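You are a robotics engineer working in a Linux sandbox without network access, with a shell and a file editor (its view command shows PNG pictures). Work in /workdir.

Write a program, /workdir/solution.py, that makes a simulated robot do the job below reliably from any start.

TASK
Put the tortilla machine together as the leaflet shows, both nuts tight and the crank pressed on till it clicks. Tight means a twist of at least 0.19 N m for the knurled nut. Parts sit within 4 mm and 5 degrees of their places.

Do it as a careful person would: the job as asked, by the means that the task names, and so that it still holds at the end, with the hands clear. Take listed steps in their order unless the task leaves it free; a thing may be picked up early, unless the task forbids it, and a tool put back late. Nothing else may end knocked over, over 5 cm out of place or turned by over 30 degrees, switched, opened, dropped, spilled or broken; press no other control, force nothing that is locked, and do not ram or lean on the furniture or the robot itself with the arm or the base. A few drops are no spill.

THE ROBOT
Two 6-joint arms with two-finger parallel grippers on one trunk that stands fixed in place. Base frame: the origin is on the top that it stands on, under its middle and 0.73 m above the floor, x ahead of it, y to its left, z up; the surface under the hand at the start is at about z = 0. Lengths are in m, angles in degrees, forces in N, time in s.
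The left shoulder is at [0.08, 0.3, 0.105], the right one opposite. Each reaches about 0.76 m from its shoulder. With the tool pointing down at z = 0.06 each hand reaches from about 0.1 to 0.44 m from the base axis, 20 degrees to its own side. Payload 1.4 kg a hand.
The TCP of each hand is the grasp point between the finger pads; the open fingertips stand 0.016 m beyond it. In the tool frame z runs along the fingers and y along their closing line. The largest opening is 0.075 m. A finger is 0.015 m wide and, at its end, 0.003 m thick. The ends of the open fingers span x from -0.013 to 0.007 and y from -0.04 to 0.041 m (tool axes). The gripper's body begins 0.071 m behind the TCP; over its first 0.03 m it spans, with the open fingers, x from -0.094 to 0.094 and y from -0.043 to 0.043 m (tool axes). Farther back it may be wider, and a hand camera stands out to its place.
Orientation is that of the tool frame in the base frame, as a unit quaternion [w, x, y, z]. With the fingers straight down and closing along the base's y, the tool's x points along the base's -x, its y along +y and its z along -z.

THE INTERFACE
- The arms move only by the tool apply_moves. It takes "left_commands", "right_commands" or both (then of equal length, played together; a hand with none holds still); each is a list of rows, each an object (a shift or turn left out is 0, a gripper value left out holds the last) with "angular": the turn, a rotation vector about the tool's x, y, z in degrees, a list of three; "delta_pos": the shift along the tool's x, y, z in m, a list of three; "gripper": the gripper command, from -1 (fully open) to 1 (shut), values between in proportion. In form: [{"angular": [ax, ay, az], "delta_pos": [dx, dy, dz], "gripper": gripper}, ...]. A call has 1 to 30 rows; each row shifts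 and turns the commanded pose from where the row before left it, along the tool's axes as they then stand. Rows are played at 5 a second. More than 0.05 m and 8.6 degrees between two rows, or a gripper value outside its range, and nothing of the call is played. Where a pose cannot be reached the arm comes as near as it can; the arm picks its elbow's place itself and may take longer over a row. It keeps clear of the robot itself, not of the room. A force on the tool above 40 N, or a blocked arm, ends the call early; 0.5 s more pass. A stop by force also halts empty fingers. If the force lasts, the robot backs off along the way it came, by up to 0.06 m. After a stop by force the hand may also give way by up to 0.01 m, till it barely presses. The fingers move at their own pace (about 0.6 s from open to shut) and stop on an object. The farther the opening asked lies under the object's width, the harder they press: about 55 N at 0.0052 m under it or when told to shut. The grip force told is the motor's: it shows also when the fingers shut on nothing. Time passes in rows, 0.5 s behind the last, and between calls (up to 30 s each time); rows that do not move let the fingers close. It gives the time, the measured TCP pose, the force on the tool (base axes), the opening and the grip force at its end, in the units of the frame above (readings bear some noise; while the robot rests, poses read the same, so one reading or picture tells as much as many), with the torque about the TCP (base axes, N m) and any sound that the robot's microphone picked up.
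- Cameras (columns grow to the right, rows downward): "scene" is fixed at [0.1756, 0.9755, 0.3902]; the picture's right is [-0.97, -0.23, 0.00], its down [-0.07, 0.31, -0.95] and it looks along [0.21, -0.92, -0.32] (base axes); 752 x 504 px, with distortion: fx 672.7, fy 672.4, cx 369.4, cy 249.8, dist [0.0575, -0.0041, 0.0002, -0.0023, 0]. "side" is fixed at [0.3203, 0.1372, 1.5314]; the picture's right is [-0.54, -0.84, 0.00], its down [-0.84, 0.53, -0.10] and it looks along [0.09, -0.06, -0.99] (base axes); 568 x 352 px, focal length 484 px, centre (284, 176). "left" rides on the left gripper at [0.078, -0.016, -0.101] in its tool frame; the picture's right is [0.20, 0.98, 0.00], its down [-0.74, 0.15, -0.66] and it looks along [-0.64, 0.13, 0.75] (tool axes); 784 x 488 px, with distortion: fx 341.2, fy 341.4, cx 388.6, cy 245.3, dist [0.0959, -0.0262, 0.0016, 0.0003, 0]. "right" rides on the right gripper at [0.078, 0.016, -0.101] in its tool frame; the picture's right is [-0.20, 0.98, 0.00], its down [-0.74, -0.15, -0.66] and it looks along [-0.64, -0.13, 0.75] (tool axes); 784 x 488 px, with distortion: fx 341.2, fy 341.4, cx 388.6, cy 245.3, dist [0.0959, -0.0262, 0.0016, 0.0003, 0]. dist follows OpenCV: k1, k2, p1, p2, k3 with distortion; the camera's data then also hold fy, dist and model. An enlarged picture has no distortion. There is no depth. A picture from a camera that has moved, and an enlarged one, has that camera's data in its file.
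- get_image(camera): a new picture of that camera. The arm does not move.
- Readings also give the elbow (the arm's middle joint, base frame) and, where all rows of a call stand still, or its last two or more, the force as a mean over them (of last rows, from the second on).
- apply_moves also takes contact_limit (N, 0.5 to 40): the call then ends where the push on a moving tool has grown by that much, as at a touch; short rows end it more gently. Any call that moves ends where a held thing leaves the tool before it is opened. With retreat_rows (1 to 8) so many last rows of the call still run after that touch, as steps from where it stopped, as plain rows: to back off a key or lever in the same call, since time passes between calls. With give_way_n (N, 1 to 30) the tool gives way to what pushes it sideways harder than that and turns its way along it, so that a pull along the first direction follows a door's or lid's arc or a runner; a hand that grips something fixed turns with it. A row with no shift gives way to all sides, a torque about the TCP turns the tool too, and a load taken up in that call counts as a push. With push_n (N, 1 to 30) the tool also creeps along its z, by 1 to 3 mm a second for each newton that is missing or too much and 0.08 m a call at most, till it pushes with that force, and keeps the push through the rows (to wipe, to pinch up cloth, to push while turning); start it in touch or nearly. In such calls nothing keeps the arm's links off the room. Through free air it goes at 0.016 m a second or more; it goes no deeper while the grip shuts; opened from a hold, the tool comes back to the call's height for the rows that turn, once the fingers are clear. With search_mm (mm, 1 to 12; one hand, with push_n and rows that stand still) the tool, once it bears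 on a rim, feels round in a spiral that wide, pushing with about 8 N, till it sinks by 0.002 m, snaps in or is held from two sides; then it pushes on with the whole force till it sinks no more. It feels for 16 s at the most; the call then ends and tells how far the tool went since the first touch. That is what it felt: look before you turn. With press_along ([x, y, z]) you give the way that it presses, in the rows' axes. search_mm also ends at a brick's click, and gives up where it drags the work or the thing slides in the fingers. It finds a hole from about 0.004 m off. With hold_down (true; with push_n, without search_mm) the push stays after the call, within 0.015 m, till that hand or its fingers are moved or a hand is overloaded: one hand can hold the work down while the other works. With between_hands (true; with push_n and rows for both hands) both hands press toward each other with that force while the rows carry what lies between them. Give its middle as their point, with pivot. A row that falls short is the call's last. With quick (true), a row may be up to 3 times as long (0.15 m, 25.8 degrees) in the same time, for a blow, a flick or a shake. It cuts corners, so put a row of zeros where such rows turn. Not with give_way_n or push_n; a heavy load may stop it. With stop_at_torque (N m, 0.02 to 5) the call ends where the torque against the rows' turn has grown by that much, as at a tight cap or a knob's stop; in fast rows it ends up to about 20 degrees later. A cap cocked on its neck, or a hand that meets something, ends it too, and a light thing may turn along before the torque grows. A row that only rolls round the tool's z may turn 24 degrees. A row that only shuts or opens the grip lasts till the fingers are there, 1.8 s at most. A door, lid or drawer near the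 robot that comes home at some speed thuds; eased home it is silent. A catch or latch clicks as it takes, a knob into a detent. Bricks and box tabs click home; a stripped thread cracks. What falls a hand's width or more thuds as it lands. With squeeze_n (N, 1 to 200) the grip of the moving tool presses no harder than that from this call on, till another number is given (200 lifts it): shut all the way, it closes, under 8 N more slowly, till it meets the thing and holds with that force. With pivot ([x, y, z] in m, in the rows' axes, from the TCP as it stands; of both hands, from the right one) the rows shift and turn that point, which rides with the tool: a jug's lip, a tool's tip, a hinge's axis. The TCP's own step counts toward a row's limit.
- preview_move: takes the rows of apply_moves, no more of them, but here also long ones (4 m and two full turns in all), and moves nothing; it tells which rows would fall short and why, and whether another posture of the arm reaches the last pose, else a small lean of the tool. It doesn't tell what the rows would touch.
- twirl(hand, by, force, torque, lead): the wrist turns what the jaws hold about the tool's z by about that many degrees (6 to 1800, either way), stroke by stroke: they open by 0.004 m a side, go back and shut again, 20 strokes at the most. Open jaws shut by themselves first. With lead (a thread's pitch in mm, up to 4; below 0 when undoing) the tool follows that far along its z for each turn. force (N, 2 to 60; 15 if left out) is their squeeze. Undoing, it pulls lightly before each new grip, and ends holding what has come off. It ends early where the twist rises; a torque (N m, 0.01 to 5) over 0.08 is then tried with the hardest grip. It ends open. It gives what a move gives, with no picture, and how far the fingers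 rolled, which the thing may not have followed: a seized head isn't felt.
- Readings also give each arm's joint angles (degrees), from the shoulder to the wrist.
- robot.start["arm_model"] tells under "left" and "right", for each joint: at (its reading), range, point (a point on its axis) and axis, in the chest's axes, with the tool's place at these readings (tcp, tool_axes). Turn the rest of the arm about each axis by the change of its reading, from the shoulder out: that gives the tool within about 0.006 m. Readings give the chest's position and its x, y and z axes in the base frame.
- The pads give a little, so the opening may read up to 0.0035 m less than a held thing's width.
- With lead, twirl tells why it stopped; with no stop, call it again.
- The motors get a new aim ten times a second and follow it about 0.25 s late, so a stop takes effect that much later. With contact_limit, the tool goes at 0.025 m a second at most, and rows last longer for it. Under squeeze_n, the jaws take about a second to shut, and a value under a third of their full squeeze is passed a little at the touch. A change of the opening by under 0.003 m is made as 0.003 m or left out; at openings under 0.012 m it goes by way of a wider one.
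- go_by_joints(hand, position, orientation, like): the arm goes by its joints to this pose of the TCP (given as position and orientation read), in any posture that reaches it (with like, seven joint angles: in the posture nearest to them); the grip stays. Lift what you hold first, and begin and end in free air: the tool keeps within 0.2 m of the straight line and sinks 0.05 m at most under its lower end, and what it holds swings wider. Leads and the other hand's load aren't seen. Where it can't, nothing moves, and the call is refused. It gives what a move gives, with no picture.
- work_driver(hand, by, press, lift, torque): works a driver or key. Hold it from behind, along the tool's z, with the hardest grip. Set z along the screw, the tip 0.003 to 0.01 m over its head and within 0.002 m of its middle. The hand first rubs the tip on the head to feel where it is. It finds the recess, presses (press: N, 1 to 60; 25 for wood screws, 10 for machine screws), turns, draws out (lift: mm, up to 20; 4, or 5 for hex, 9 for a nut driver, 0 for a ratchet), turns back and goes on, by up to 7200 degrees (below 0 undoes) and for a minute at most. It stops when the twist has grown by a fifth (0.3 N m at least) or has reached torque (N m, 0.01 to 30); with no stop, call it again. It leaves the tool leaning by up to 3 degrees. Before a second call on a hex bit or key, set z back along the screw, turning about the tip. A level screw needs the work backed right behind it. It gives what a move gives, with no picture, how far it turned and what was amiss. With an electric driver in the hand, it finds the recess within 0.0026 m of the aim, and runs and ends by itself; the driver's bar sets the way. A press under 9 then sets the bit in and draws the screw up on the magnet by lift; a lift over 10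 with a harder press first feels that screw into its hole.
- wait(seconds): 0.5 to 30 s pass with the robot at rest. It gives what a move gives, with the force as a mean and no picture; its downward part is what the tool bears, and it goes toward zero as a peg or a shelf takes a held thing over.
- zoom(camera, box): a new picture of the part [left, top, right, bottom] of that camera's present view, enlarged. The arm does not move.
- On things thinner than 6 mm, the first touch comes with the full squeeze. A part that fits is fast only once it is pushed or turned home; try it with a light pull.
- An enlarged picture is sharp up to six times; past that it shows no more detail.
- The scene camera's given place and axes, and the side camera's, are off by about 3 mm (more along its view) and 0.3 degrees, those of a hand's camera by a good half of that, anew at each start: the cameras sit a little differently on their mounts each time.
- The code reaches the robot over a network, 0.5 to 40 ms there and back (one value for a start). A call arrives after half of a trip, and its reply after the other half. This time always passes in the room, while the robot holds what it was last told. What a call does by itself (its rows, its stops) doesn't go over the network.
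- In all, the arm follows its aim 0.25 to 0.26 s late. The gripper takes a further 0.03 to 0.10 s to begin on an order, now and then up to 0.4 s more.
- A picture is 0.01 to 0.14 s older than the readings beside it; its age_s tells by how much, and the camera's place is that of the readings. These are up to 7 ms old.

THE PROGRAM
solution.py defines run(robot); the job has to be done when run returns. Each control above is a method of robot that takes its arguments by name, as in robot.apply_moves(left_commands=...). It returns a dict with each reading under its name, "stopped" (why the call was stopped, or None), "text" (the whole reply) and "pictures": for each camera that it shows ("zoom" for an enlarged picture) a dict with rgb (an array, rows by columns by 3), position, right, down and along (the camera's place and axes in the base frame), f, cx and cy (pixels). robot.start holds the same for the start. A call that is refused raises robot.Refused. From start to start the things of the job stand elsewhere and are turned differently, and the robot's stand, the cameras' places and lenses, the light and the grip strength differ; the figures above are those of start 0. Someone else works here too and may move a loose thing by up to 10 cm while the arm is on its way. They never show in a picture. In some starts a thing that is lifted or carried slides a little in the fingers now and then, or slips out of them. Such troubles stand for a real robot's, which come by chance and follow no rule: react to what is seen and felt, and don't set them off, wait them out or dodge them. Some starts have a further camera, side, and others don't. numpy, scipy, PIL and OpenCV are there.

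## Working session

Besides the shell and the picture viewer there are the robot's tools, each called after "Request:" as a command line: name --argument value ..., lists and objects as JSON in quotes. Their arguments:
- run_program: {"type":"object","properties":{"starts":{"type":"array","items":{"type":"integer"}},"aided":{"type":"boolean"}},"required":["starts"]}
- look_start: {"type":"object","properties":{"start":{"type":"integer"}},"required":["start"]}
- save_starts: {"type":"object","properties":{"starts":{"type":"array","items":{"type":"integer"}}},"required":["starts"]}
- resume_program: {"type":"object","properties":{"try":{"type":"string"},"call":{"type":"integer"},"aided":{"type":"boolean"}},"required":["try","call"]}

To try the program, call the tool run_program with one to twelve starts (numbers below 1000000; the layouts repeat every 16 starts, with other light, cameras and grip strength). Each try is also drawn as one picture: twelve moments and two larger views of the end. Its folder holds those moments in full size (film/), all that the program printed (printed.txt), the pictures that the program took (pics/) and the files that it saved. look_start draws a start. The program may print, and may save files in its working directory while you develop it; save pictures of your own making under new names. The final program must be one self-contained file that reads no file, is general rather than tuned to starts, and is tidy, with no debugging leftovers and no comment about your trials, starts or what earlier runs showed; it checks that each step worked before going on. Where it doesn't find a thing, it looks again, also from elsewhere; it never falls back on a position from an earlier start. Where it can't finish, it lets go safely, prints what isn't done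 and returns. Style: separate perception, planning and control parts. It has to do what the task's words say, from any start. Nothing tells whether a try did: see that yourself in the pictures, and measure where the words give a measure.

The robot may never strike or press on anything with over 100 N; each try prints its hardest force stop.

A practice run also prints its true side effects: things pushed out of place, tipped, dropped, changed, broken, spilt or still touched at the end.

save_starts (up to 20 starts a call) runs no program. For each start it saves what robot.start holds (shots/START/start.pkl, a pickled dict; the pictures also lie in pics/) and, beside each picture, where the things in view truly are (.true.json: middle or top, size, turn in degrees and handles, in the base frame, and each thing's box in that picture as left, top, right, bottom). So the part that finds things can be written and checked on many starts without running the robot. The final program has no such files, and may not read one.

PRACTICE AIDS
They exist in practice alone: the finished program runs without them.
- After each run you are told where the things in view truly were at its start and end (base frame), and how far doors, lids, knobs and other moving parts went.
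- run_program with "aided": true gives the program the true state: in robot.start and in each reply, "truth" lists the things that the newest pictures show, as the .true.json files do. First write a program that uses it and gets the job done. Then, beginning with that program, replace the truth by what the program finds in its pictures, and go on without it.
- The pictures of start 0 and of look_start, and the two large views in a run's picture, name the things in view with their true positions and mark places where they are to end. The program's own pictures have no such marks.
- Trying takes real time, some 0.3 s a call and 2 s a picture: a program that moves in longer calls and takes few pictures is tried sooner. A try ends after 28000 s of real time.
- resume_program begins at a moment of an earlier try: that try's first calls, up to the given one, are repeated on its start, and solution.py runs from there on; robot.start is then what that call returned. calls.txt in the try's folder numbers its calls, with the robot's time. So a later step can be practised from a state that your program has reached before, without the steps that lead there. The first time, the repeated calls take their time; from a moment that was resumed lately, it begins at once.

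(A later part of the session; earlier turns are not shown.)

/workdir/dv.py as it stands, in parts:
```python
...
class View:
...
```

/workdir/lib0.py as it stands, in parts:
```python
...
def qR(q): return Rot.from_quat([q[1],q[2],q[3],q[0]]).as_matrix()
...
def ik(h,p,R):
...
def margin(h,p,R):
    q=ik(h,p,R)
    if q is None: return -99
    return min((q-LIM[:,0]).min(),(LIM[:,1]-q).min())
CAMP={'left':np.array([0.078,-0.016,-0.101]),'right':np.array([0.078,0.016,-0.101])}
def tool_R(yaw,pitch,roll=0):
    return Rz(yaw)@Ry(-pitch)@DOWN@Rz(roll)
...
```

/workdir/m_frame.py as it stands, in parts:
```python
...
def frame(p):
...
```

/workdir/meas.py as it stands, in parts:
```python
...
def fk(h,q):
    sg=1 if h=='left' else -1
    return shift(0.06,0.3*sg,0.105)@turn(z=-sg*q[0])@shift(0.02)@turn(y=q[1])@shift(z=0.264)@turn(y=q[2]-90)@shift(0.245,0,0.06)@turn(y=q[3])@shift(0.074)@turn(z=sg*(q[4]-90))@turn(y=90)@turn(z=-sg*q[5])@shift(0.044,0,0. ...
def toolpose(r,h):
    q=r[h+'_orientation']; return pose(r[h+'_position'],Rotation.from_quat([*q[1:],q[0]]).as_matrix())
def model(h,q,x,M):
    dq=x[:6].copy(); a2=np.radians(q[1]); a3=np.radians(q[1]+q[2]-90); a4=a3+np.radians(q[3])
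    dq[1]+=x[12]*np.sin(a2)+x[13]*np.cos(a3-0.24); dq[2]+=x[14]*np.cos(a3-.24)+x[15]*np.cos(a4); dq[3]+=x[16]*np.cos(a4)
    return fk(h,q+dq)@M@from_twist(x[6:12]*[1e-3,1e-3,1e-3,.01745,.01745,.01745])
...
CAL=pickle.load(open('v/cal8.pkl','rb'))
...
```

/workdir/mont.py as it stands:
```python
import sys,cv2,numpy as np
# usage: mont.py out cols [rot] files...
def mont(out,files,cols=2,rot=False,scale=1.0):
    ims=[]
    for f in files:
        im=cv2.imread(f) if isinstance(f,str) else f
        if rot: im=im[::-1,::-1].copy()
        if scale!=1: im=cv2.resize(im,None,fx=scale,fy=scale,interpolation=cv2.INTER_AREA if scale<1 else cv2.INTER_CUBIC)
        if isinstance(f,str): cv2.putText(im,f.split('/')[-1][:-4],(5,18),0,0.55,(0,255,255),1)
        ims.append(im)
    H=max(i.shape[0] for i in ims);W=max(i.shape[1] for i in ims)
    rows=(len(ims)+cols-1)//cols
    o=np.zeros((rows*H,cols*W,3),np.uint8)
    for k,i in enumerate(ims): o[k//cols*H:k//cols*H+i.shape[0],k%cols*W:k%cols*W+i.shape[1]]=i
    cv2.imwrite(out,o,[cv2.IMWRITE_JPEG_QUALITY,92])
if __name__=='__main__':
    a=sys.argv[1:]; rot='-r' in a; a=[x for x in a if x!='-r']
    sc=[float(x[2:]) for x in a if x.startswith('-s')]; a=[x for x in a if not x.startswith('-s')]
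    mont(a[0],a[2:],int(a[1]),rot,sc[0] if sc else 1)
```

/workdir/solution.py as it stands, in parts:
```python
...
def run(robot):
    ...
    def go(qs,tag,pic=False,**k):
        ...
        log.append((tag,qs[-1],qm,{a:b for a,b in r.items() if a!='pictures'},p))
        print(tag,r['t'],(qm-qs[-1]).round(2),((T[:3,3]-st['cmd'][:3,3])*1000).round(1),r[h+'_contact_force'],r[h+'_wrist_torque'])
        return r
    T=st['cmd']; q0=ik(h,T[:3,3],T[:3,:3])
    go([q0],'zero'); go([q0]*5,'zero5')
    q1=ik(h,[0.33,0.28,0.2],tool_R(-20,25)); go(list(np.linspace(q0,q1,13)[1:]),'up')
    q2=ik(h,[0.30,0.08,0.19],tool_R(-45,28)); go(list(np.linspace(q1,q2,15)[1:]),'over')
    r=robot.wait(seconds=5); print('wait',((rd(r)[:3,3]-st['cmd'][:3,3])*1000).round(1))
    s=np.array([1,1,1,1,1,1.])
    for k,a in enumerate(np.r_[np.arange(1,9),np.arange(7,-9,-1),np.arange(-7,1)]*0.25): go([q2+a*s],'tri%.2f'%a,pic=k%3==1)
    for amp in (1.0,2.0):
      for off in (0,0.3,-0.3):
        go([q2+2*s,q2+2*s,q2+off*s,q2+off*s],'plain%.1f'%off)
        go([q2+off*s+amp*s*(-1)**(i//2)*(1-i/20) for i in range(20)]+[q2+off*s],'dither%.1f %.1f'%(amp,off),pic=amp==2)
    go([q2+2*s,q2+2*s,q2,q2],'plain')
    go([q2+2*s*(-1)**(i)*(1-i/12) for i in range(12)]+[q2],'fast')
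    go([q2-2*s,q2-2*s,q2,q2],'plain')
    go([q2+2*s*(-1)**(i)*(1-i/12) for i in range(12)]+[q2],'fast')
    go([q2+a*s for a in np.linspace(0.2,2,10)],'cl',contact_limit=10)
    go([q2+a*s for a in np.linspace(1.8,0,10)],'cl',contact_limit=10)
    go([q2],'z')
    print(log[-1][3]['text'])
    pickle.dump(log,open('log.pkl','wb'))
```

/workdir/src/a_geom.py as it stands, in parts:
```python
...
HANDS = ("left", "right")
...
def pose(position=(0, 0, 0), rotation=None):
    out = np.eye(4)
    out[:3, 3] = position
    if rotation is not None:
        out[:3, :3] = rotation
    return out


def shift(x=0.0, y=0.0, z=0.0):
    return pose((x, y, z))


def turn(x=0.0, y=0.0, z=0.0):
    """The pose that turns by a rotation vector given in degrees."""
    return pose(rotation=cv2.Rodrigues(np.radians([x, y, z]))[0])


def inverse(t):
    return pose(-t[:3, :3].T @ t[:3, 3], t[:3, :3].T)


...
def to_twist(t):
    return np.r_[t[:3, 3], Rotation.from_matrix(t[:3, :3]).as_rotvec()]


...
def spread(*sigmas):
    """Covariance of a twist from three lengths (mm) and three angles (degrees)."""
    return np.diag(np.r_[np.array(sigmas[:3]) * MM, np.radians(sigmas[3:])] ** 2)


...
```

```bash
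cd /workdir && python3 - <<'E'
s=open('solution.py').read()
a=s.index("    s=np.array([1,1,1,1,1,1.])"); b=s.index("    print(log[-1][3]['text'])")
s=s[:a]+'''    s=np.array([1,1,1,1,1,1.])
    for k,a in enumerate(np.r_[np.arange(1,7),np.arange(5,-7,-1),np.arange(-5,1)]*0.15): go([q2+a*s],'tri%.2f'%a,pic=True)
    for off in (0,0.2,-0.2):
        go([q2+1.5*s,q2+1.5*s,q2+off*s,q2+off*s],'plain%.1f'%off,pic=True)
        go([q2+off*s+0.7*s*(-1)**(i//2)*(1-i/16) for i in range(16)]+[q2+off*s],'dither %.1f'%(off),pic=True)
    go([q2+1.5*s,q2+1.5*s,q2,q2],'plain',pic=True)
    go([q2+s*(-1)**(i)*(1-i/10) for i in range(10)]+[q2],'fast',pic=True)
    go([q2-1.5*s,q2-1.5*s,q2,q2],'plain',pic=True)
    go([q2+s*(-1)**(i)*(1-i/10) for i in range(10)]+[q2],'fast',pic=True)
    go([q2+a*s for a in np.linspace(0.2,2,10)],'cl',contact_limit=10)
    go([q2+a*s for a in np.linspace(1.8,0,10)],'cl',contact_limit=10)
    go([q2],'z',pic=True)
'''+s[b:]
open('solution.py','w').write(s)
E
```

```text
(no output)
```

Request:
run_program --starts '[8]'

```text
start 8: the program ran to its end; ended at 62 s after 77 calls; force stops 0; side effects: none; picture: runs/011_start8/film.png
truly, at the start (base frame, m): tortilla machine frame middle [0.325, 0.045, 0.062], turned -90.0 degrees; white roller middle [0.375, 0.353, 0.035], turned -180.0 degrees; blue roller middle [0.295, 0.364, 0.035], turned -180.0 degrees; bearing bar middle [0.44, 0.24, 0.022], turned -90.0 degrees; bearing bar middle [0.44, 0.188, 0.022], turned -90.0 degrees; gear guard middle [0.469, 0.385, 0.058], turned 0.0 degrees; dough hopper middle [0.475, -0.177, 0.034], turned -95.0 degrees; hopper lid middle [0.506, -0.371, 0.025], turned -35.0 degrees; tortilla slide middle [0.349, -0.159, 0.023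], turned -95.0 degrees; knurled nut middle [0.345, 0.2, 0.016], turned -90.0 degrees; knurled nut middle [0.289, 0.2, 0.016], turned -90.0 degrees; machine crank middle [0.338, -0.316, 0.018], turned -5.0 degrees; parts board middle [0.38, 0.315, 0.02], turned -90.0 degrees; parts board middle [0.399, -0.239, 0.004], turned -95.0 degrees; tortilla machine leaflet middle [0.625, 0.3, 0.133], turned -90.0 degrees; glass cloth middle [0.665, -0.192, 0.151], its own corners [[0.763, -0.255, 0.049], [0.587, -0.117, 0.047], [0.576, -0.129, 0.05], [0.745, -0.27, 0.05]], 13% lying open
truly, at the end (base frame, m): tortilla machine frame middle [0.325, 0.045, 0.062], turned -90.0 degrees; white roller middle [0.375, 0.353, 0.035], turned -180.0 degrees; blue roller middle [0.295, 0.364, 0.035], turned -180.0 degrees; bearing bar middle [0.44, 0.24, 0.022], turned -90.0 degrees; bearing bar middle [0.44, 0.188, 0.022], turned -90.0 degrees; gear guard middle [0.469, 0.385, 0.058], turned 0.0 degrees; dough hopper middle [0.475, -0.177, 0.034], turned -95.0 degrees; hopper lid middle [0.506, -0.371, 0.025], turned -35.0 degrees; tortilla slide middle [0.349, -0.159, 0.023], turned -95.0 degrees; knurled nut middle [0.345, 0.2, 0.016], turned -90.0 degrees; knurled nut middle [0.289, 0.2, 0.016], turned -90.0 degrees; machine crank middle [0.338, -0.316, 0.018], turned -5.0 degrees; parts board middle [0.399, -0.239, 0.004], turned -95.0 degrees; glass cloth middle [0.665, -0.192, 0.151], its own corners [[0.763, -0.255, 0.049], [0.587, -0.117, 0.047], [0.576, -0.129, 0.05], [0.745, -0.27, 0.05]], 13% lying open; parts board middle [0.38, 0.315, 0.02], turned -90.0 degrees; second towel arm middle [0.657, -0.306, 0.28], turned to 77.0 degrees (shut 0.0, open 122.0)
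truly, parts that move: second towel arm turns from 0 (shut) to 122 (open) degrees: 77 at the start, 77 to 77 on the way, 77 at the end
0.04]
tri-0.30 30.4 [-0.27  0.25 -0.27  0.16 -0.3  -0.41] [1.1 0.3 0. ] [2.6, -1.1, 2.8] [0.04, 0.05, -0.08]
tri-0.15 31.2 [-0.08  0.1  -0.24 -0.1  -0.1  -0.41] [ 1.3 -0.5  1. ] [0.2, 0.4, -0.9] [0.0, 0.02, -0.04]
tri0.00 31.9 [-0.3  -0.05 -0.25 -0.16 -0.32 -0.46] [ 1.8 -0.1  1.9] [0.6, 0.1, 0.5] [0.0, 0.0, 0.0]
plain0.0 33.2 [ 0.38  0.28 -0.19  0.44  0.44  0.37] [-1.4 -0.3 -1. ] [0.6, -0.7, 0.5] [0.03, 0.03, 0.02]
dither 0.0 37.2 [ 0.06  0.07 -0.17  0.23  0.19  0.07] [-0.1  0.3  0.3] [0.2, 0.1, -0.3] [0.03, 0.01, 0.0]
plain0.2 38.5 [-0.1   0.39  0.19  0.19  0.06 -0.03] [-0.1  1.1 -3.4] [-0.6, 0.4, -1.2] [0.01, 0.0, 0.01]
dither 0.2 42.4 [ 0.01  0.02 -0.08 -0.02  0.19  0.12] [0.5 0.  0.3] [-0.2, -0.1, -0.9] [0.0, 0.0, 0.0]
plain-0.2 43.8 [-0.02  0.59 -0.03  0.38  0.18  0.04] [-0.   0.8 -3.5] [1.2, -0.2, 1.5] [0.07, 0.05, -0.07]
dither -0.2 47.7 [-0.13  0.09  0.09 -0.17 -0.05 -0.09] [ 0.9  0.1 -0.8] [2.8, -3.3, 2.8] [0.04, 0.04, 0.04]
plain 49.1 [0.06 0.19 0.24 0.54 0.12 0.02] [-2.   1.8 -3. ] [0.4, 0.4, -1.3] [0.01, 0.03, 0.03]
fast 51.8 [ 0.01  0.15 -0.28  0.22  0.06  0.06] [ 0.2 -0.1  0.5] [0.4, 0.4, 0.3] [0.02, -0.02, -0.01]
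plain 53.1 [-0.23 -0.3  -0.51  0.14 -0.03 -0.13] [1.3 0.6 4.3] [0.4, -1.1, 2.4] [0.05, 0.03, 0.01]
fast 55.9 [-0.04  0.02 -0.25  0.19  0.1   0.11] [0.3 0.3 1. ] [0.2, -0.3, 1.1] [0.03, 0.0, 0.03]
cl 58.4 [-0.15 -0.28 -0.02 -0.21 -0.06 -0.21] [1.  0.1 1.7] [-2.4, 2.7, -2.4] [-0.01, -0.07, -0.09]
cl 60.9 [0.17 0.21 0.23 0.32 0.24 0.1 ] [-1.5  0.9 -2.8] [-0.5, 0.6, -1.3] [0.04, -0.02, 0.05]
z 61.6 [0.19 0.22 0.25 0.29 0.25 0.11] [-1.5  0.8 -2.9] [-1.0, 0.0, -0.5] [-0.01, -0.04, 0.04]
t: 61.6
left_position: [0.2985, 0.0808, 0.1871]
left_orientation: [0.218, 0.372, 0.898, -0.089]
left_contact_force: [-1.0, 0.0, -0.5]
left_mean force: [-0.09, -0.46, -0.41]
left_wrist_torque: [-0.01, -0.04, 0.04]
left_opening: 0.075
left_gripper_force: 0.1
left_joint angles: [42.4, -2.9, 0.0, 94.7, 61.0, 88.9, -2.4]
left_elbow: [0.065, 0.295, 0.369]
right_position: [0.3869, -0.2208, 0.1183]
right_orientation: [-0.02, 0.0, 1.0, -0.002]
right_contact_force: [-0.2, 0.3, 0.0]
right_mean force: [0.15, 0.17, -0.18]
right_wrist_torque: [-0.04, -0.01, -0.01]
right_opening: 0.075
right_gripper_force: 0.1
right_joint angles: [11.9, 26.4, 0.0, 73.9, 82.0, 89.8, 11.9]
right_elbow: [0.1939, -0.272, 0.341]
left joints allow a turn about the tool's z of: [120.0, -120.0]
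chest position: [0.0001, -0.0, 0.105]
chest axes: [[1.0, 0.0, 0.0], [0.0, 1.0, 0.0], [0.0, 0.0, 1.0]]
```

```bash
cd /workdir && cat > t4.py <<'E'
from meas import *
import lib0
log=pickle.load(open('runs/011_start8/log.pkl','rb'))
par,_=pickle.load(open('v/fr4.pkl','rb')); sh=frame(par); W=shift(0.325,0.0325,0); h='left'; x,M=CAL[h]
R=[]
for tag,qc,qm,r,p in log:
    if p is None: continue
    v=View(p); t=v.read@inverse(M); q=ik(h,t[:3,3],t[:3,:3]); C=model(h,q,x,M)
    T,ql=fit(v,sh,inverse(C)@W,spread(4,4,4,1,1,1),Ls=(14,6,4,3))
    true=W@inverse(T)@inverse(M); qt=ik(h,true[:3,3],true[:3,:3]); qj=np.delete(r['left_joint angles'],2)
    tr=toolpose(r,h); cmd=fk(h,qc)
    R.append((tag,qt-qc,qt-q,qt-qj,q-qj,(true[:3,3]-cmd[:3,3])*1e3,(true[:3,3]-tr[:3,3])*1e3,(true[:3,3]-fk(h,qj)[:3,3])*1e3,(tr[:3,3]-fk(h,qj)[:3,3])*1e3,(t[:3,3]-tr[:3,3])*1e3))
A=np.array([np.concatenate(r[1:]) for r in R]); m=A.mean(0)
np.set_printoptions(precision=2,linewidth=200,formatter={'float':lambda x:'%5.2f'%x})
for r,a in zip(R,A-m): print('%-11s'%r[0],'t-cmd',a[:6],'t-J',a[12:18],'pos t-cmd',a[24:27],'t-read',a[27:30])
print('std t-cam',A[:,6:12].std(0),'t-J',A[:,12:18].std(0),'cam-J',A[:,18:24].std(0),m[18:24]);print(A[:,24:].std(0),m[24:])
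E
python3 t4.py
```

```text
tri0.15     t-cmd [-0.50 -0.58  0.17  0.17 -0.47 -0.25] t-J [-0.15 -0.02 -0.02  0.04 -0.08  0.01] pos t-cmd [-0.43  2.56  1.91] t-read [ 0.56  0.64  0.13]
tri0.30     t-cmd [-0.28 -0.47  0.00  0.09 -0.33 -0.32] t-J [-0.18  0.05 -0.03  0.01  0.01 -0.10] pos t-cmd [-0.20  1.31  2.32] t-read [ 0.49  0.29  0.12]
tri0.45     t-cmd [-0.12 -0.61  0.05 -0.17 -0.05  0.05] t-J [-0.08 -0.05  0.06 -0.00 -0.06  0.01] pos t-cmd [ 0.11  0.58  3.08] t-read [ 0.19  0.28  0.08]
tri0.60     t-cmd [-0.22 -0.40 -0.06 -0.17 -0.19 -0.09] t-J [-0.13 -0.09  0.10 -0.05 -0.05  0.03] pos t-cmd [ 0.78  0.30  2.59] t-read [ 0.55  0.52  0.09]
tri0.75     t-cmd [-0.26 -0.38  0.19 -0.28 -0.27 -0.15] t-J [-0.32 -0.02  0.10 -0.11 -0.38 -0.18] pos t-cmd [ 0.57  0.56  1.24] t-read [ 0.61  0.82 -0.14]
tri0.90     t-cmd [-0.25 -0.38  0.12 -0.34 -0.20 -0.15] t-J [-0.06 -0.07  0.08 -0.12  0.04  0.06] pos t-cmd [ 1.04  0.34  1.64] t-read [ 0.36  0.44 -0.31]
tri0.75     t-cmd [-0.10 -0.20  0.24 -0.17 -0.04 -0.01] t-J [-0.16 -0.04  0.06 -0.11 -0.06  0.05] pos t-cmd [ 0.06  0.54 -0.13] t-read [ 0.40  0.50 -0.31]
tri0.60     t-cmd [ 0.04 -0.02  0.31  0.02 -0.00  0.12] t-J [-0.07 -0.01  0.07 -0.07  0.03  0.03] pos t-cmd [-1.02  0.50 -1.65] t-read [ 0.14  0.22 -0.35]
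tri0.45     t-cmd [ 0.21  0.09  0.18  0.12  0.25  0.28] t-J [ 0.15 -0.05  0.10 -0.11  0.03  0.04] pos t-cmd [-1.17  0.17 -1.71] t-read [-0.39 -0.44 -0.41]
tri0.30     t-cmd [ 0.34  0.01  0.31 -0.16  0.27  0.41] t-J [-0.07  0.02  0.07 -0.04  0.01  0.03] pos t-cmd [-1.22 -0.83 -1.61] t-read [ 0.07  0.05 -0.51]
tri0.15     t-cmd [ 0.48  0.15  0.17  0.07  0.37  0.51] t-J [ 0.32  0.02  0.09 -0.06  0.36  0.38] pos t-cmd [-1.83 -1.05 -1.91] t-read [-0.73 -0.77 -0.39]
tri0.00     t-cmd [ 0.41  0.08  0.09 -0.05  0.26  0.29] t-J [ 0.10  0.09 -0.05  0.07  0.10  0.01] pos t-cmd [-1.20 -1.32 -0.88] t-read [-0.30 -0.43 -0.13]
tri-0.15    t-cmd [ 0.43  0.22 -0.12  0.19  0.38  0.32] t-J [ 0.18 -0.02 -0.00  0.06  0.07 -0.01] pos t-cmd [-1.18 -1.11 -0.78] t-read [-0.39 -0.70  0.01]
tri-0.30    t-cmd [ 0.30  0.32 -0.22  0.17  0.33  0.15] t-J [ 0.10  0.03 -0.06 -0.01  0.06  0.06] pos t-cmd [-0.27 -0.96 -0.72] t-read [-0.30 -0.52 -0.08]
tri-0.45    t-cmd [ 0.38  0.40 -0.10  0.25  0.43  0.28] t-J [ 0.22  0.06 -0.09  0.01  0.11  0.04] pos t-cmd [-0.82 -0.76 -1.92] t-read [-0.56 -0.58  0.09]
tri-0.60    t-cmd [ 0.24  0.23  0.11 -0.22  0.32  0.31] t-J [ 0.04 -0.06 -0.03  0.00  0.06  0.02] pos t-cmd [ 0.20 -1.10 -1.51] t-read [-0.27 -0.17  0.17]
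tri-0.75    t-cmd [ 0.17  0.33 -0.06  0.08  0.03 -0.01] t-J [ 0.01  0.09 -0.04  0.25 -0.08 -0.04] pos t-cmd [-0.32 -0.88 -1.47] t-read [-0.41  0.33 -0.39]
tri-0.90    t-cmd [ 0.13  0.36  0.04  0.01 -0.02  0.17] t-J [ 0.23  0.07 -0.09  0.03  0.12 -0.02] pos t-cmd [-0.36 -0.95 -2.10] t-read [-0.59 -0.67  0.48]
tri-0.75    t-cmd [-0.08  0.12 -0.03 -0.11 -0.17 -0.01] t-J [ 0.06 -0.02 -0.01 -0.04  0.02 -0.05] pos t-cmd [ 0.51 -0.46 -0.25] t-read [-0.28 -0.16  0.53]
tri-0.60    t-cmd [-0.24  0.01 -0.19 -0.01 -0.23 -0.18] t-J [-0.04 -0.08 -0.03  0.00  0.01 -0.07] pos t-cmd [ 1.04  0.19  1.14] t-read [ 0.38  0.43  0.43]
tri-0.45    t-cmd [-0.39 -0.15 -0.23 -0.17 -0.31 -0.31] t-J [-0.14  0.01 -0.02 -0.01 -0.02  0.05] pos t-cmd [ 1.92  0.39  2.47] t-read [ 0.48  0.57  0.38]
tri-0.30    t-cmd [-0.55  0.13 -0.18  0.04 -0.48 -0.54] t-J [-0.26  0.04 -0.01  0.05 -0.24 -0.13] pos t-cmd [ 1.92  1.21  0.35] t-read [ 0.70  1.05 -0.01]
tri-0.15    t-cmd [-0.25 -0.03 -0.17 -0.27 -0.25 -0.57] t-J [-0.10 -0.07  0.04 -0.00 -0.06 -0.10] pos t-cmd [ 1.93 -0.22  1.54] t-read [ 0.52  0.49  0.23]
tri0.00     t-cmd [-0.42 -0.17 -0.16 -0.31 -0.43 -0.49] t-J [-0.13 -0.06 -0.00  0.00 -0.09 -0.08] pos t-cmd [ 2.18  0.10  2.30] t-read [ 0.27  0.39  0.05]
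plain0.0    t-cmd [ 0.37  0.24 -0.14  0.33  0.29  0.21] t-J [ 0.06  0.05  0.02  0.05  0.03  0.02] pos t-cmd [-1.36 -0.67 -0.92] t-read [-0.07 -0.18 -0.27]
dither 0.0  t-cmd [-0.02  0.08 -0.30  0.22  0.05 -0.00] t-J [-0.02  0.09 -0.13  0.03 -0.02  0.01] pos t-cmd [ 0.28  0.06  0.94] t-read [ 0.28 -0.05  0.29]
plain0.2    t-cmd [-0.02  0.25  0.34 -0.00 -0.01 -0.09] t-J [ 0.18 -0.04  0.01  0.02  0.03  0.03] pos t-cmd [-0.45  0.59 -3.25] t-read [-0.48 -0.37 -0.23]
dither 0.2  t-cmd [ 0.03 -0.08 -0.05 -0.12  0.12  0.10] t-J [ 0.03  0.04  0.01 -0.00 -0.04  0.01] pos t-cmd [ 0.47 -0.30  0.82] t-read [-0.17 -0.16  0.13]
plain-0.2   t-cmd [-0.08  0.50  0.02  0.26  0.08 -0.03] t-J [-0.09  0.01 -0.02  0.08 -0.08 -0.11] pos t-cmd [ 0.19  0.77 -3.11] t-read [ 0.11  0.12  0.00]
dither -0.2 t-cmd [ 0.04  0.02  0.12 -0.29  0.03 -0.04] t-J [ 0.13  0.03 -0.02  0.02  0.07 -0.02] pos t-cmd [ 0.57 -0.64 -0.37] t-read [-0.41 -0.59  0.03]
plain       t-cmd [ 0.11  0.15  0.27  0.41  0.01 -0.04] t-J [ 0.10 -0.03  0.04  0.03  0.05 -0.03] pos t-cmd [-2.08  1.14 -2.88] t-read [-0.18 -0.47 -0.23]
fast        t-cmd [-0.10  0.08 -0.33  0.19 -0.05 -0.02] t-J [-0.10 -0.01 -0.07  0.00 -0.01 -0.00] pos t-cmd [ 0.58  0.04  1.22] t-read [ 0.28  0.33  0.37]
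plain       t-cmd [-0.26 -0.43 -0.46 -0.03 -0.07 -0.12] t-J [-0.06 -0.02 -0.09 -0.01 -0.03 -0.00] pos t-cmd [ 1.55  0.40  4.93] t-read [ 0.15 -0.01  0.28]
fast        t-cmd [ 0.13 -0.08 -0.19  0.07  0.12  0.07] t-J [ 0.12  0.03 -0.03 -0.02  0.06 -0.01] pos t-cmd [-0.16 -0.45  1.40] t-read [-0.57 -0.56  0.05]
z           t-cmd [ 0.31  0.20  0.25  0.20  0.20  0.14] t-J [ 0.11  0.01  0.01  0.01  0.04  0.05] pos t-cmd [-1.84 -0.06 -2.72] t-read [-0.44 -0.67 -0.17]
std t-cam [ 0.14  0.06  0.08  0.07  0.10  0.07] t-J [ 0.14  0.05  0.06  0.07  0.11  0.09] cam-J [ 0.04  0.04  0.05  0.04  0.03  0.04] [-0.01  0.03  0.00  0.04 -0.01 -0.01]
[ 1.12  0.83  1.98  0.41  0.49  0.27  0.44  0.46  0.32  0.21  0.20  0.21  0.15  0.16  0.15] [-4.21 -2.28  0.79 -4.11 -2.47  1.14 -4.09 -2.45  1.13  0.02  0.02 -0.02 -0.11  0.06 -0.19]
```

```bash
cd /workdir
python3 - <<'E'
from lib0 import *
for pitch in (0,5,10,15,20,25,30):
    for r in (0.12,0.16,0.2,0.25,0.3):
        zs=[z for z in np.arange(0.1,0.45,0.005) if margin('left',[0.06+r,0.3,z],tool_R(0,pitch))>4]
        if zs:
            p=np.array([0.06+r,0.3,zs[-1]]);R=tool_R(0,pitch); print(pitch,r,round(zs[-1],3),(p+R@CAMP['left']).round(3),ik('left',p,R).round(0))
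E
```

```text
0 0.12 0.14 [0.102 0.284 0.241] [ -0. -24. 120.  84.  90.  -0.]
0 0.16 0.15 [0.142 0.284 0.251] [ -0. -15. 112.  83.  90.  -0.]
0 0.2 0.16 [0.182 0.284 0.261] [ -0.  -6. 102.  84.  90.  -0.]
0 0.25 0.16 [0.232 0.284 0.261] [-0.  5. 91. 84. 90. -0.]
0 0.3 0.15 [0.282 0.284 0.251] [-0. 16. 80. 83. 90. -0.]
5 0.12 0.15 [0.093 0.284 0.244] [ -0. -28. 119.  84.  90.  -0.]
5 0.16 0.165 [0.133 0.284 0.259] [ -0. -18. 110.  83.  90.  -0.]
5 0.2 0.175 [0.173 0.284 0.269] [ -0. -10. 101.  83.  90.  -0.]
5 0.25 0.18 [0.223 0.284 0.274] [-0.  1. 90. 84. 90. -0.]
5 0.3 0.175 [0.273 0.284 0.269] [-0. 12. 79. 84. 90. -0.]
10 0.12 0.16 [0.086 0.284 0.246] [ -0. -32. 118.  84.  90.  -0.]
10 0.16 0.18 [0.126 0.284 0.266] [ -0. -22. 109.  83.  90.  -0.]
10 0.2 0.195 [0.166 0.284 0.281] [ -0. -13.  99.  84.  90.  -0.]
10 0.25 0.2 [0.216 0.284 0.286] [-0. -2. 88. 84. 90. -0.]
10 0.3 0.195 [0.266 0.284 0.281] [-0.  9. 78. 83. 90. -0.]
15 0.12 0.17 [0.079 0.284 0.247] [ -0. -36. 118.  83.  90.  -0.]
15 0.16 0.195 [0.119 0.284 0.272] [ -0. -25. 107.  83.  90.  -0.]
15 0.2 0.21 [0.159 0.284 0.287] [ -0. -16.  98.  83.  90.  -0.]
15 0.25 0.22 [0.209 0.284 0.297] [-0. -5. 87. 83. 90. -0.]
15 0.3 0.22 [0.259 0.284 0.297] [-0.  6. 76. 84. 90. -0.]
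20 0.12 0.185 [0.072 0.284 0.253] [ -0. -39. 115.  83.  90.  -0.]
20 0.16 0.21 [0.112 0.284 0.278] [ -0. -28. 105.  83.  90.  -0.]
20 0.2 0.23 [0.152 0.284 0.298] [ -0. -19.  95.  84.  90.  -0.]
20 0.25 0.24 [0.202 0.284 0.308] [-0. -8. 85. 83. 90. -0.]
20 0.3 0.245 [0.252 0.284 0.313] [-0.  3. 73. 84. 90. -0.]
25 0.12 0.2 [0.067 0.284 0.259] [ -0. -42. 113.  83.  90.  -0.]
25 0.16 0.23 [0.107 0.284 0.289] [ -0. -31. 102.  83.  90.  -0.]
25 0.2 0.25 [0.147 0.284 0.309] [ -0. -21.  92.  84.  90.  -0.]
25 0.25 0.265 [0.197 0.284 0.324] [ -0. -10.  81.  84.  90.  -0.]
25 0.3 0.265 [0.247 0.284 0.324] [-0.  1. 71. 83. 90. -0.]
30 0.12 0.22 [0.062 0.284 0.268] [ -0. -44. 110.  84.  90.  -0.]
30 0.16 0.25 [0.102 0.284 0.298] [ -0. -33.  99.  84.  90.  -0.]
30 0.2 0.27 [0.142 0.284 0.318] [ -0. -23.  90.  83.  90.  -0.]
30 0.25 0.285 [0.192 0.284 0.333] [ -0. -12.  79.  83.  90.  -0.]
30 0.3 0.29 [0.242 0.284 0.338] [-0. -1. 68. 83. 90. -0.]
```

```bash
cd /workdir && cat > solution.py <<'E'
import sys; sys.path.insert(0,'/workdir')
from lib0 import *
import pickle,time
exec(open('/workdir/src/a_geom.py').read())
def fk(h,q):
    sg=1 if h=='left' else -1
    return shift(0.06,0.3*sg,0.105)@turn(z=-sg*q[0])@shift(0.02)@turn(y=q[1])@shift(z=0.264)@turn(y=q[2]-90)@shift(0.245,0,0.06)@turn(y=q[3])@shift(0.074)@turn(z=sg*(q[4]-90))@turn(y=90)@turn(z=-sg*q[5])@shift(0.044,0,0.1663)
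def run(robot):
    t0=time.time(); log=[]
    rd=lambda r,h: pose(r[h+'_position'],qR(r[h+'_orientation']))
    cmd={h:rd(robot.start,h) for h in HANDS}
    def go(h,q):
        q0=ik(h,cmd[h][:3,3],cmd[h][:3,:3]); n=int(np.abs(q-q0).max()/4.5)+2; rows=[]
        for x in np.linspace(q0,q,n+1)[1:]:
            T=fk(h,x); d=to_twist(inverse(cmd[h])@T); cmd[h]=T
            rows.append({'delta_pos':d[:3].tolist(),'angular':np.degrees(d[3:]).tolist()})
        return robot.apply_moves(**{h+'_commands':rows+[{}]})
    for h in HANDS:
        q=ik(h,cmd[h][:3,3],cmd[h][:3,:3]); go(h,np.array([q[0],-2,88,82,90,0.]))
    for h in HANDS:
        for q in ([-35,-8,92,83,90,0],[0,-8,92,83,90,0],[35,-8,92,83,90,0],[60,-8,92,83,90,0],[10,-22,113,83,90,0]):
            r=go(h,np.array(q,float)); p=robot.get_image(camera=h)
            log.append((h,r,p['pictures'][h],p.get('truth')))
    pickle.dump(log,open('log.pkl','wb')); print(time.time()-t0)
E
```

```text
(no output)
```

Request:
run_program --starts '[0,2,14,15]' --aided true

```text
start 0: the program ran to its end; ended at 32 s after 22 calls; force stops 0; side effects: none; picture: runs/012_start0/film.png
truly, at the start (base frame, m): tortilla machine frame middle [0.325, 0.045, 0.062], turned -90.0 degrees; white roller middle [0.375, 0.353, 0.035], turned -180.0 degrees; blue roller middle [0.295, 0.364, 0.035], turned -180.0 degrees; bearing bar middle [0.446, 0.171, 0.018], turned 153.0 degrees; bearing bar middle [0.432, 0.434, 0.022], turned -174.0 degrees; gear guard middle [0.469, 0.385, 0.058], turned 0.0 degrees; dough hopper middle [0.494, -0.234, 0.032], turned -93.0 degrees; hopper lid middle [0.462, -0.392, 0.025], turned -128.0 degrees; tortilla slide middle [0.323, -0.198, 0.023], turned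 -94.0 degrees; knurled nut middle [0.436, 0.292, 0.016], turned 30.0 degrees; knurled nut middle [0.289, 0.2, 0.016], turned -90.0 degrees; machine crank middle [0.315, -0.356, 0.018], turned -4.0 degrees; parts board middle [0.38, 0.315, 0.02], turned -90.0 degrees; parts board middle [0.375, -0.277, 0.004], turned -94.0 degrees; tortilla machine leaflet middle [0.625, 0.3, 0.133], turned -90.0 degrees; glass cloth middle [0.665, -0.192, 0.151], its own corners [[0.763, -0.255, 0.049], [0.587, -0.117, 0.047], [0.576, -0.129, 0.05], [0.745, -0.27, 0.05]], 13% lying open
truly, at the end (base frame, m): tortilla machine frame middle [0.325, 0.045, 0.062], turned -90.0 degrees; white roller middle [0.375, 0.353, 0.035], turned -180.0 degrees; blue roller middle [0.295, 0.364, 0.035], turned -180.0 degrees; bearing bar middle [0.446, 0.171, 0.018], turned 153.0 degrees; bearing bar middle [0.432, 0.434, 0.022], turned -174.0 degrees; gear guard middle [0.469, 0.385, 0.058], turned 0.0 degrees; dough hopper middle [0.494, -0.234, 0.032], turned -93.0 degrees; hopper lid middle [0.462, -0.392, 0.025], turned -128.0 degrees; tortilla slide middle [0.323, -0.198, 0.023], turned -94.0 degrees; knurled nut middle [0.436, 0.292, 0.016], turned 30.0 degrees; knurled nut middle [0.289, 0.2, 0.016], turned -90.0 degrees; machine crank middle [0.315, -0.356, 0.018], turned -4.0 degrees; parts board middle [0.375, -0.277, 0.004], turned -94.0 degrees; parts board middle [0.38, 0.315, 0.02], turned -90.0 degrees; tortilla machine leaflet middle [0.625, 0.3, 0.133], turned -90.0 degrees
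truly, parts that move: second towel arm turns from 0 (shut) to 122 (open) degrees: 77 at the start, 77 to 77 on the way, 77 at the end
46.98639249801636

start 2: the program ran to its end; ended at 32 s after 22 calls; force stops 0; side effects: none; picture: runs/012_start2/film.png
truly, at the start (base frame, m): tortilla machine frame middle [0.325, 0.145, 0.062], turned -90.0 degrees; white roller middle [0.375, 0.453, 0.035], turned -180.0 degrees; blue roller middle [0.295, 0.464, 0.035], turned -180.0 degrees; bearing bar middle [0.44, 0.34, 0.022], turned -90.0 degrees; bearing bar middle [0.44, 0.288, 0.022], turned -90.0 degrees; gear guard middle [0.469, 0.485, 0.058], turned 0.0 degrees; dough hopper middle [0.439, -0.089, 0.034], turned -85.0 degrees; hopper lid middle [0.515, -0.275, 0.024], turned -19.0 degrees; tortilla slide middle [0.312, -0.092, 0.023], turned -85.0 degrees; knurled nut middle [0.345, 0.3, 0.016], turned -90.0 degrees; knurled nut middle [0.227, 0.408, 0.008], turned 83.0 degrees; machine crank middle [0.327, -0.249, 0.018], turned 5.0 degrees; parts board middle [0.374, -0.162, 0.004], turned -85.0 degrees; pot cloth middle [0.656, -0.334, 0.222], its own corners [[0.739, -0.252, 0.134], [0.563, -0.382, 0.12], [0.57, -0.412, 0.143], [0.751, -0.277, 0.127]], 14% lying open; parts board middle [0.38, 0.415, 0.02], turned -90.0 degrees; second towel arm middle [0.657, -0.206, 0.28], turned to 77.0 degrees (shut 0.0, open 122.0)
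truly, at the end (base frame, m): tortilla machine frame middle [0.325, 0.145, 0.062], turned -90.0 degrees; white roller middle [0.375, 0.453, 0.035], turned -180.0 degrees; blue roller middle [0.295, 0.464, 0.035], turned -180.0 degrees; bearing bar middle [0.44, 0.34, 0.022], turned -90.0 degrees; bearing bar middle [0.44, 0.288, 0.022], turned -90.0 degrees; gear guard middle [0.469, 0.485, 0.058], turned 0.0 degrees; dough hopper middle [0.439, -0.089, 0.034], turned -85.0 degrees; hopper lid middle [0.515, -0.275, 0.024], turned -19.0 degrees; tortilla slide middle [0.312, -0.092, 0.023], turned -85.0 degrees; knurled nut middle [0.345, 0.3, 0.016], turned -90.0 degrees; knurled nut middle [0.227, 0.408, 0.008], turned 83.0 degrees; machine crank middle [0.327, -0.249, 0.018], turned 5.0 degrees; parts board middle [0.374, -0.162, 0.004], turned -85.0 degrees; parts board middle [0.38, 0.415, 0.02], turned -90.0 degrees; tortilla machine leaflet middle [0.619, 0.422, 0.133], turned -90.0 degrees
truly, parts that move: second towel arm turns from 0 (shut) to 122 (open) degrees: 77 at the start, 77 to 77 on the way, 77 at the end; third towel arm turns from 0 (shut) to 122 (open) degrees: 117 at the start, 117 to 117 on the way, 117 at the end
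50.71452045440674

start 14: the program ran to its end; ended at 31 s after 22 calls; force stops 0; side effects: none; picture: runs/012_start14/film.png
truly, at the start (base frame, m): tortilla machine frame middle [0.325, -0.055, 0.062], turned -90.0 degrees; white roller middle [0.375, 0.253, 0.035], turned -180.0 degrees; blue roller middle [0.295, 0.264, 0.035], turned -180.0 degrees; bearing bar middle [0.44, 0.14, 0.022], turned -90.0 degrees; bearing bar middle [0.44, 0.088, 0.022], turned -90.0 degrees; gear guard middle [0.469, 0.285, 0.058], turned 0.0 degrees; dough hopper middle [0.467, -0.298, 0.033], turned -120.0 degrees; hopper lid middle [0.472, -0.505, 0.025], turned -83.0 degrees; tortilla slide middle [0.317, -0.356, 0.023], turned -83.0 degrees; knurled nut middle [0.446, 0.198, 0.016], turned -121.0 degrees; machine crank middle [0.34, -0.513, 0.018], turned 7.0 degrees; parts board middle [0.38, 0.215, 0.02], turned -90.0 degrees; parts board middle [0.383, -0.424, 0.004], turned -83.0 degrees; tortilla machine leaflet middle [0.62, 0.156, 0.133], turned -91.0 degrees; glass cloth middle [0.665, -0.292, 0.151], its own corners [[0.763, -0.355, 0.049], [0.587, -0.217, 0.047], [0.576, -0.229, 0.05], [0.745, -0.37, 0.05]], 13% lying open; second towel arm middle [0.657, -0.406, 0.28], turned to 77.0 degrees (shut 0.0, open 122.0)
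truly, at the end (base frame, m): tortilla machine frame middle [0.325, -0.055, 0.062], turned -90.0 degrees; white roller middle [0.375, 0.253, 0.035], turned -180.0 degrees; blue roller middle [0.295, 0.264, 0.035], turned -180.0 degrees; bearing bar middle [0.44, 0.14, 0.022], turned -90.0 degrees; bearing bar middle [0.44, 0.088, 0.022], turned -90.0 degrees; gear guard middle [0.469, 0.285, 0.058], turned 0.0 degrees; dough hopper middle [0.467, -0.298, 0.033], turned -120.0 degrees; hopper lid middle [0.472, -0.505, 0.025], turned -83.0 degrees; tortilla slide middle [0.317, -0.356, 0.023], turned -83.0 degrees; knurled nut middle [0.446, 0.198, 0.016], turned -121.0 degrees; knurled nut middle [0.289, 0.1, 0.016], turned -90.0 degrees; machine crank middle [0.34, -0.513, 0.018], turned 7.0 degrees; parts board middle [0.38, 0.215, 0.02], turned -90.0 degrees; parts board middle [0.383, -0.424, 0.004], turned -83.0 degrees; tortilla machine leaflet middle [0.62, 0.156, 0.133], turned -91.0 degrees
truly, parts that move: second towel arm turns from 0 (shut) to 122 (open) degrees: 77 at the start, 77 to 77 on the way, 77 at the end; lowest towel arm turns from 0 (shut) to 122 (open) degrees: 42 at the start, 42 to 42 on the way, 42 at the end
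48.207594871520996

start 15: the program ran to its end; ended at 31 s after 22 calls; force stops 0; side effects: none; picture: runs/012_start15/film.png
truly, at the start (base frame, m): tortilla machine frame middle [0.325, -0.005, 0.062], turned -90.0 degrees; white roller middle [0.379, 0.322, 0.035], turned -179.0 degrees; blue roller middle [0.299, 0.332, 0.035], turned -179.0 degrees; bearing bar middle [0.445, 0.209, 0.022], turned -90.0 degrees; bearing bar middle [0.451, 0.128, 0.018], turned -28.0 degrees; gear guard middle [0.473, 0.354, 0.058], turned 0.0 degrees; dough hopper middle [0.476, -0.215, 0.034], turned -84.0 degrees; hopper lid middle [0.503, -0.422, 0.025], turned -77.0 degrees; tortilla slide middle [0.349, -0.221, 0.023], turned -84.0 degrees; knurled nut middle [0.386, 0.126, 0.011], turned -175.0 degrees; knurled nut middle [0.294, 0.168, 0.016], turned -90.0 degrees; machine crank middle [0.369, -0.378, 0.018], turned 6.0 degrees; parts board middle [0.384, 0.284, 0.02], turned -90.0 degrees; parts board middle [0.414, -0.29, 0.004], turned -84.0 degrees; tortilla machine leaflet middle [0.625, 0.25, 0.133], turned -90.0 degrees; glass cloth middle [0.665, -0.242, 0.151], its own corners [[0.763, -0.305, 0.049], [0.587, -0.167, 0.047], [0.576, -0.179, 0.05], [0.745, -0.32, 0.05]], 13% lying open
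truly, at the end (base frame, m): tortilla machine frame middle [0.325, -0.005, 0.062], turned -90.0 degrees; white roller middle [0.379, 0.322, 0.035], turned -179.0 degrees; blue roller middle [0.299, 0.332, 0.035], turned -179.0 degrees; bearing bar middle [0.445, 0.209, 0.022], turned -90.0 degrees; bearing bar middle [0.451, 0.128, 0.018], turned -28.0 degrees; gear guard middle [0.473, 0.354, 0.058], turned 0.0 degrees; dough hopper middle [0.476, -0.215, 0.034], turned -84.0 degrees; hopper lid middle [0.503, -0.422, 0.025], turned -77.0 degrees; tortilla slide middle [0.349, -0.221, 0.023], turned -84.0 degrees; knurled nut middle [0.386, 0.126, 0.011], turned -175.0 degrees; knurled nut middle [0.294, 0.168, 0.016], turned -90.0 degrees; machine crank middle [0.369, -0.378, 0.018], turned 6.0 degrees; parts board middle [0.384, 0.284, 0.02], turned -90.0 degrees; parts board middle [0.414, -0.29, 0.004], turned -84.0 degrees; tortilla machine leaflet middle [0.625, 0.25, 0.133], turned -90.0 degrees
truly, parts that move: second towel arm turns from 0 (shut) to 122 (open) degrees: 77 at the start, 77 to 77 on the way, 77 at the end
46.87952423095703
```

```bash
cd /workdir; tail -qn1 runs/01[2-5]*/printed.txt; ls -la --time-style=full-iso runs/01[2-5]*/log.pkl; df -h . | tail -1
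```

```text
46.98639249801636
48.207594871520996
46.87952423095703
50.71452045440674
-rw-r--r-- 1 agent agent 11551640 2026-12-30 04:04:09.875431034 +0000 runs/012_start0/log.pkl
-rw-r--r-- 1 agent agent 11552558 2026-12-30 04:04:10.919431078 +0000 runs/012_start14/log.pkl
-rw-r--r-- 1 agent agent 11551596 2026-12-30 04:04:02.727430732 +0000 runs/012_start15/log.pkl
-rw-r--r-- 1 agent agent 11552437 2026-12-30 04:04:13.387431182 +0000 runs/012_start2/log.pkl
/dev/vda        252G  1.9G   80G   3% /
```

```bash
cd /workdir && python3 - <<'E'
import pickle
from mont import mont
ims=[]
for s in (0,15):
    L=pickle.load(open(f'runs/012_start{s}/log.pkl','rb'))
    ims+=[L[i][2]['rgb'][::-1,::-1,::-1].copy() for i in (1,2,3,6,7,9)]
mont('v/a.jpg',ims,3,scale=0.66)
print(L[1][3][0] if L[1][3] else None, type(L[1][3]), L[1][1].keys())
E
```

```text
{'name': 'tortilla machine frame', 'centre': [0.325, -0.005, 0.062], 'size': [0.184, 0.15, 0.123], 'yaw': -90.0, 'tilt': 0, 'foot_top_z': [0.0, 0.123]} <class 'list'> dict_keys(['stopped', 'text', 't', 'left_position', 'left_orientation', 'left_contact_force', 'left_wrist_torque', 'left_opening', 'left_gripper_force', 'left_joint angles', 'left_elbow', 'right_position', 'right_orientation', 'right_contact_force', 'right_wrist_torque', 'right_opening', 'right_gripper_force', 'right_joint angles', 'right_elbow', "left joints allow a turn about the tool's z of", 'chest position', 'chest axes', 'truth', 'pictures'])
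```

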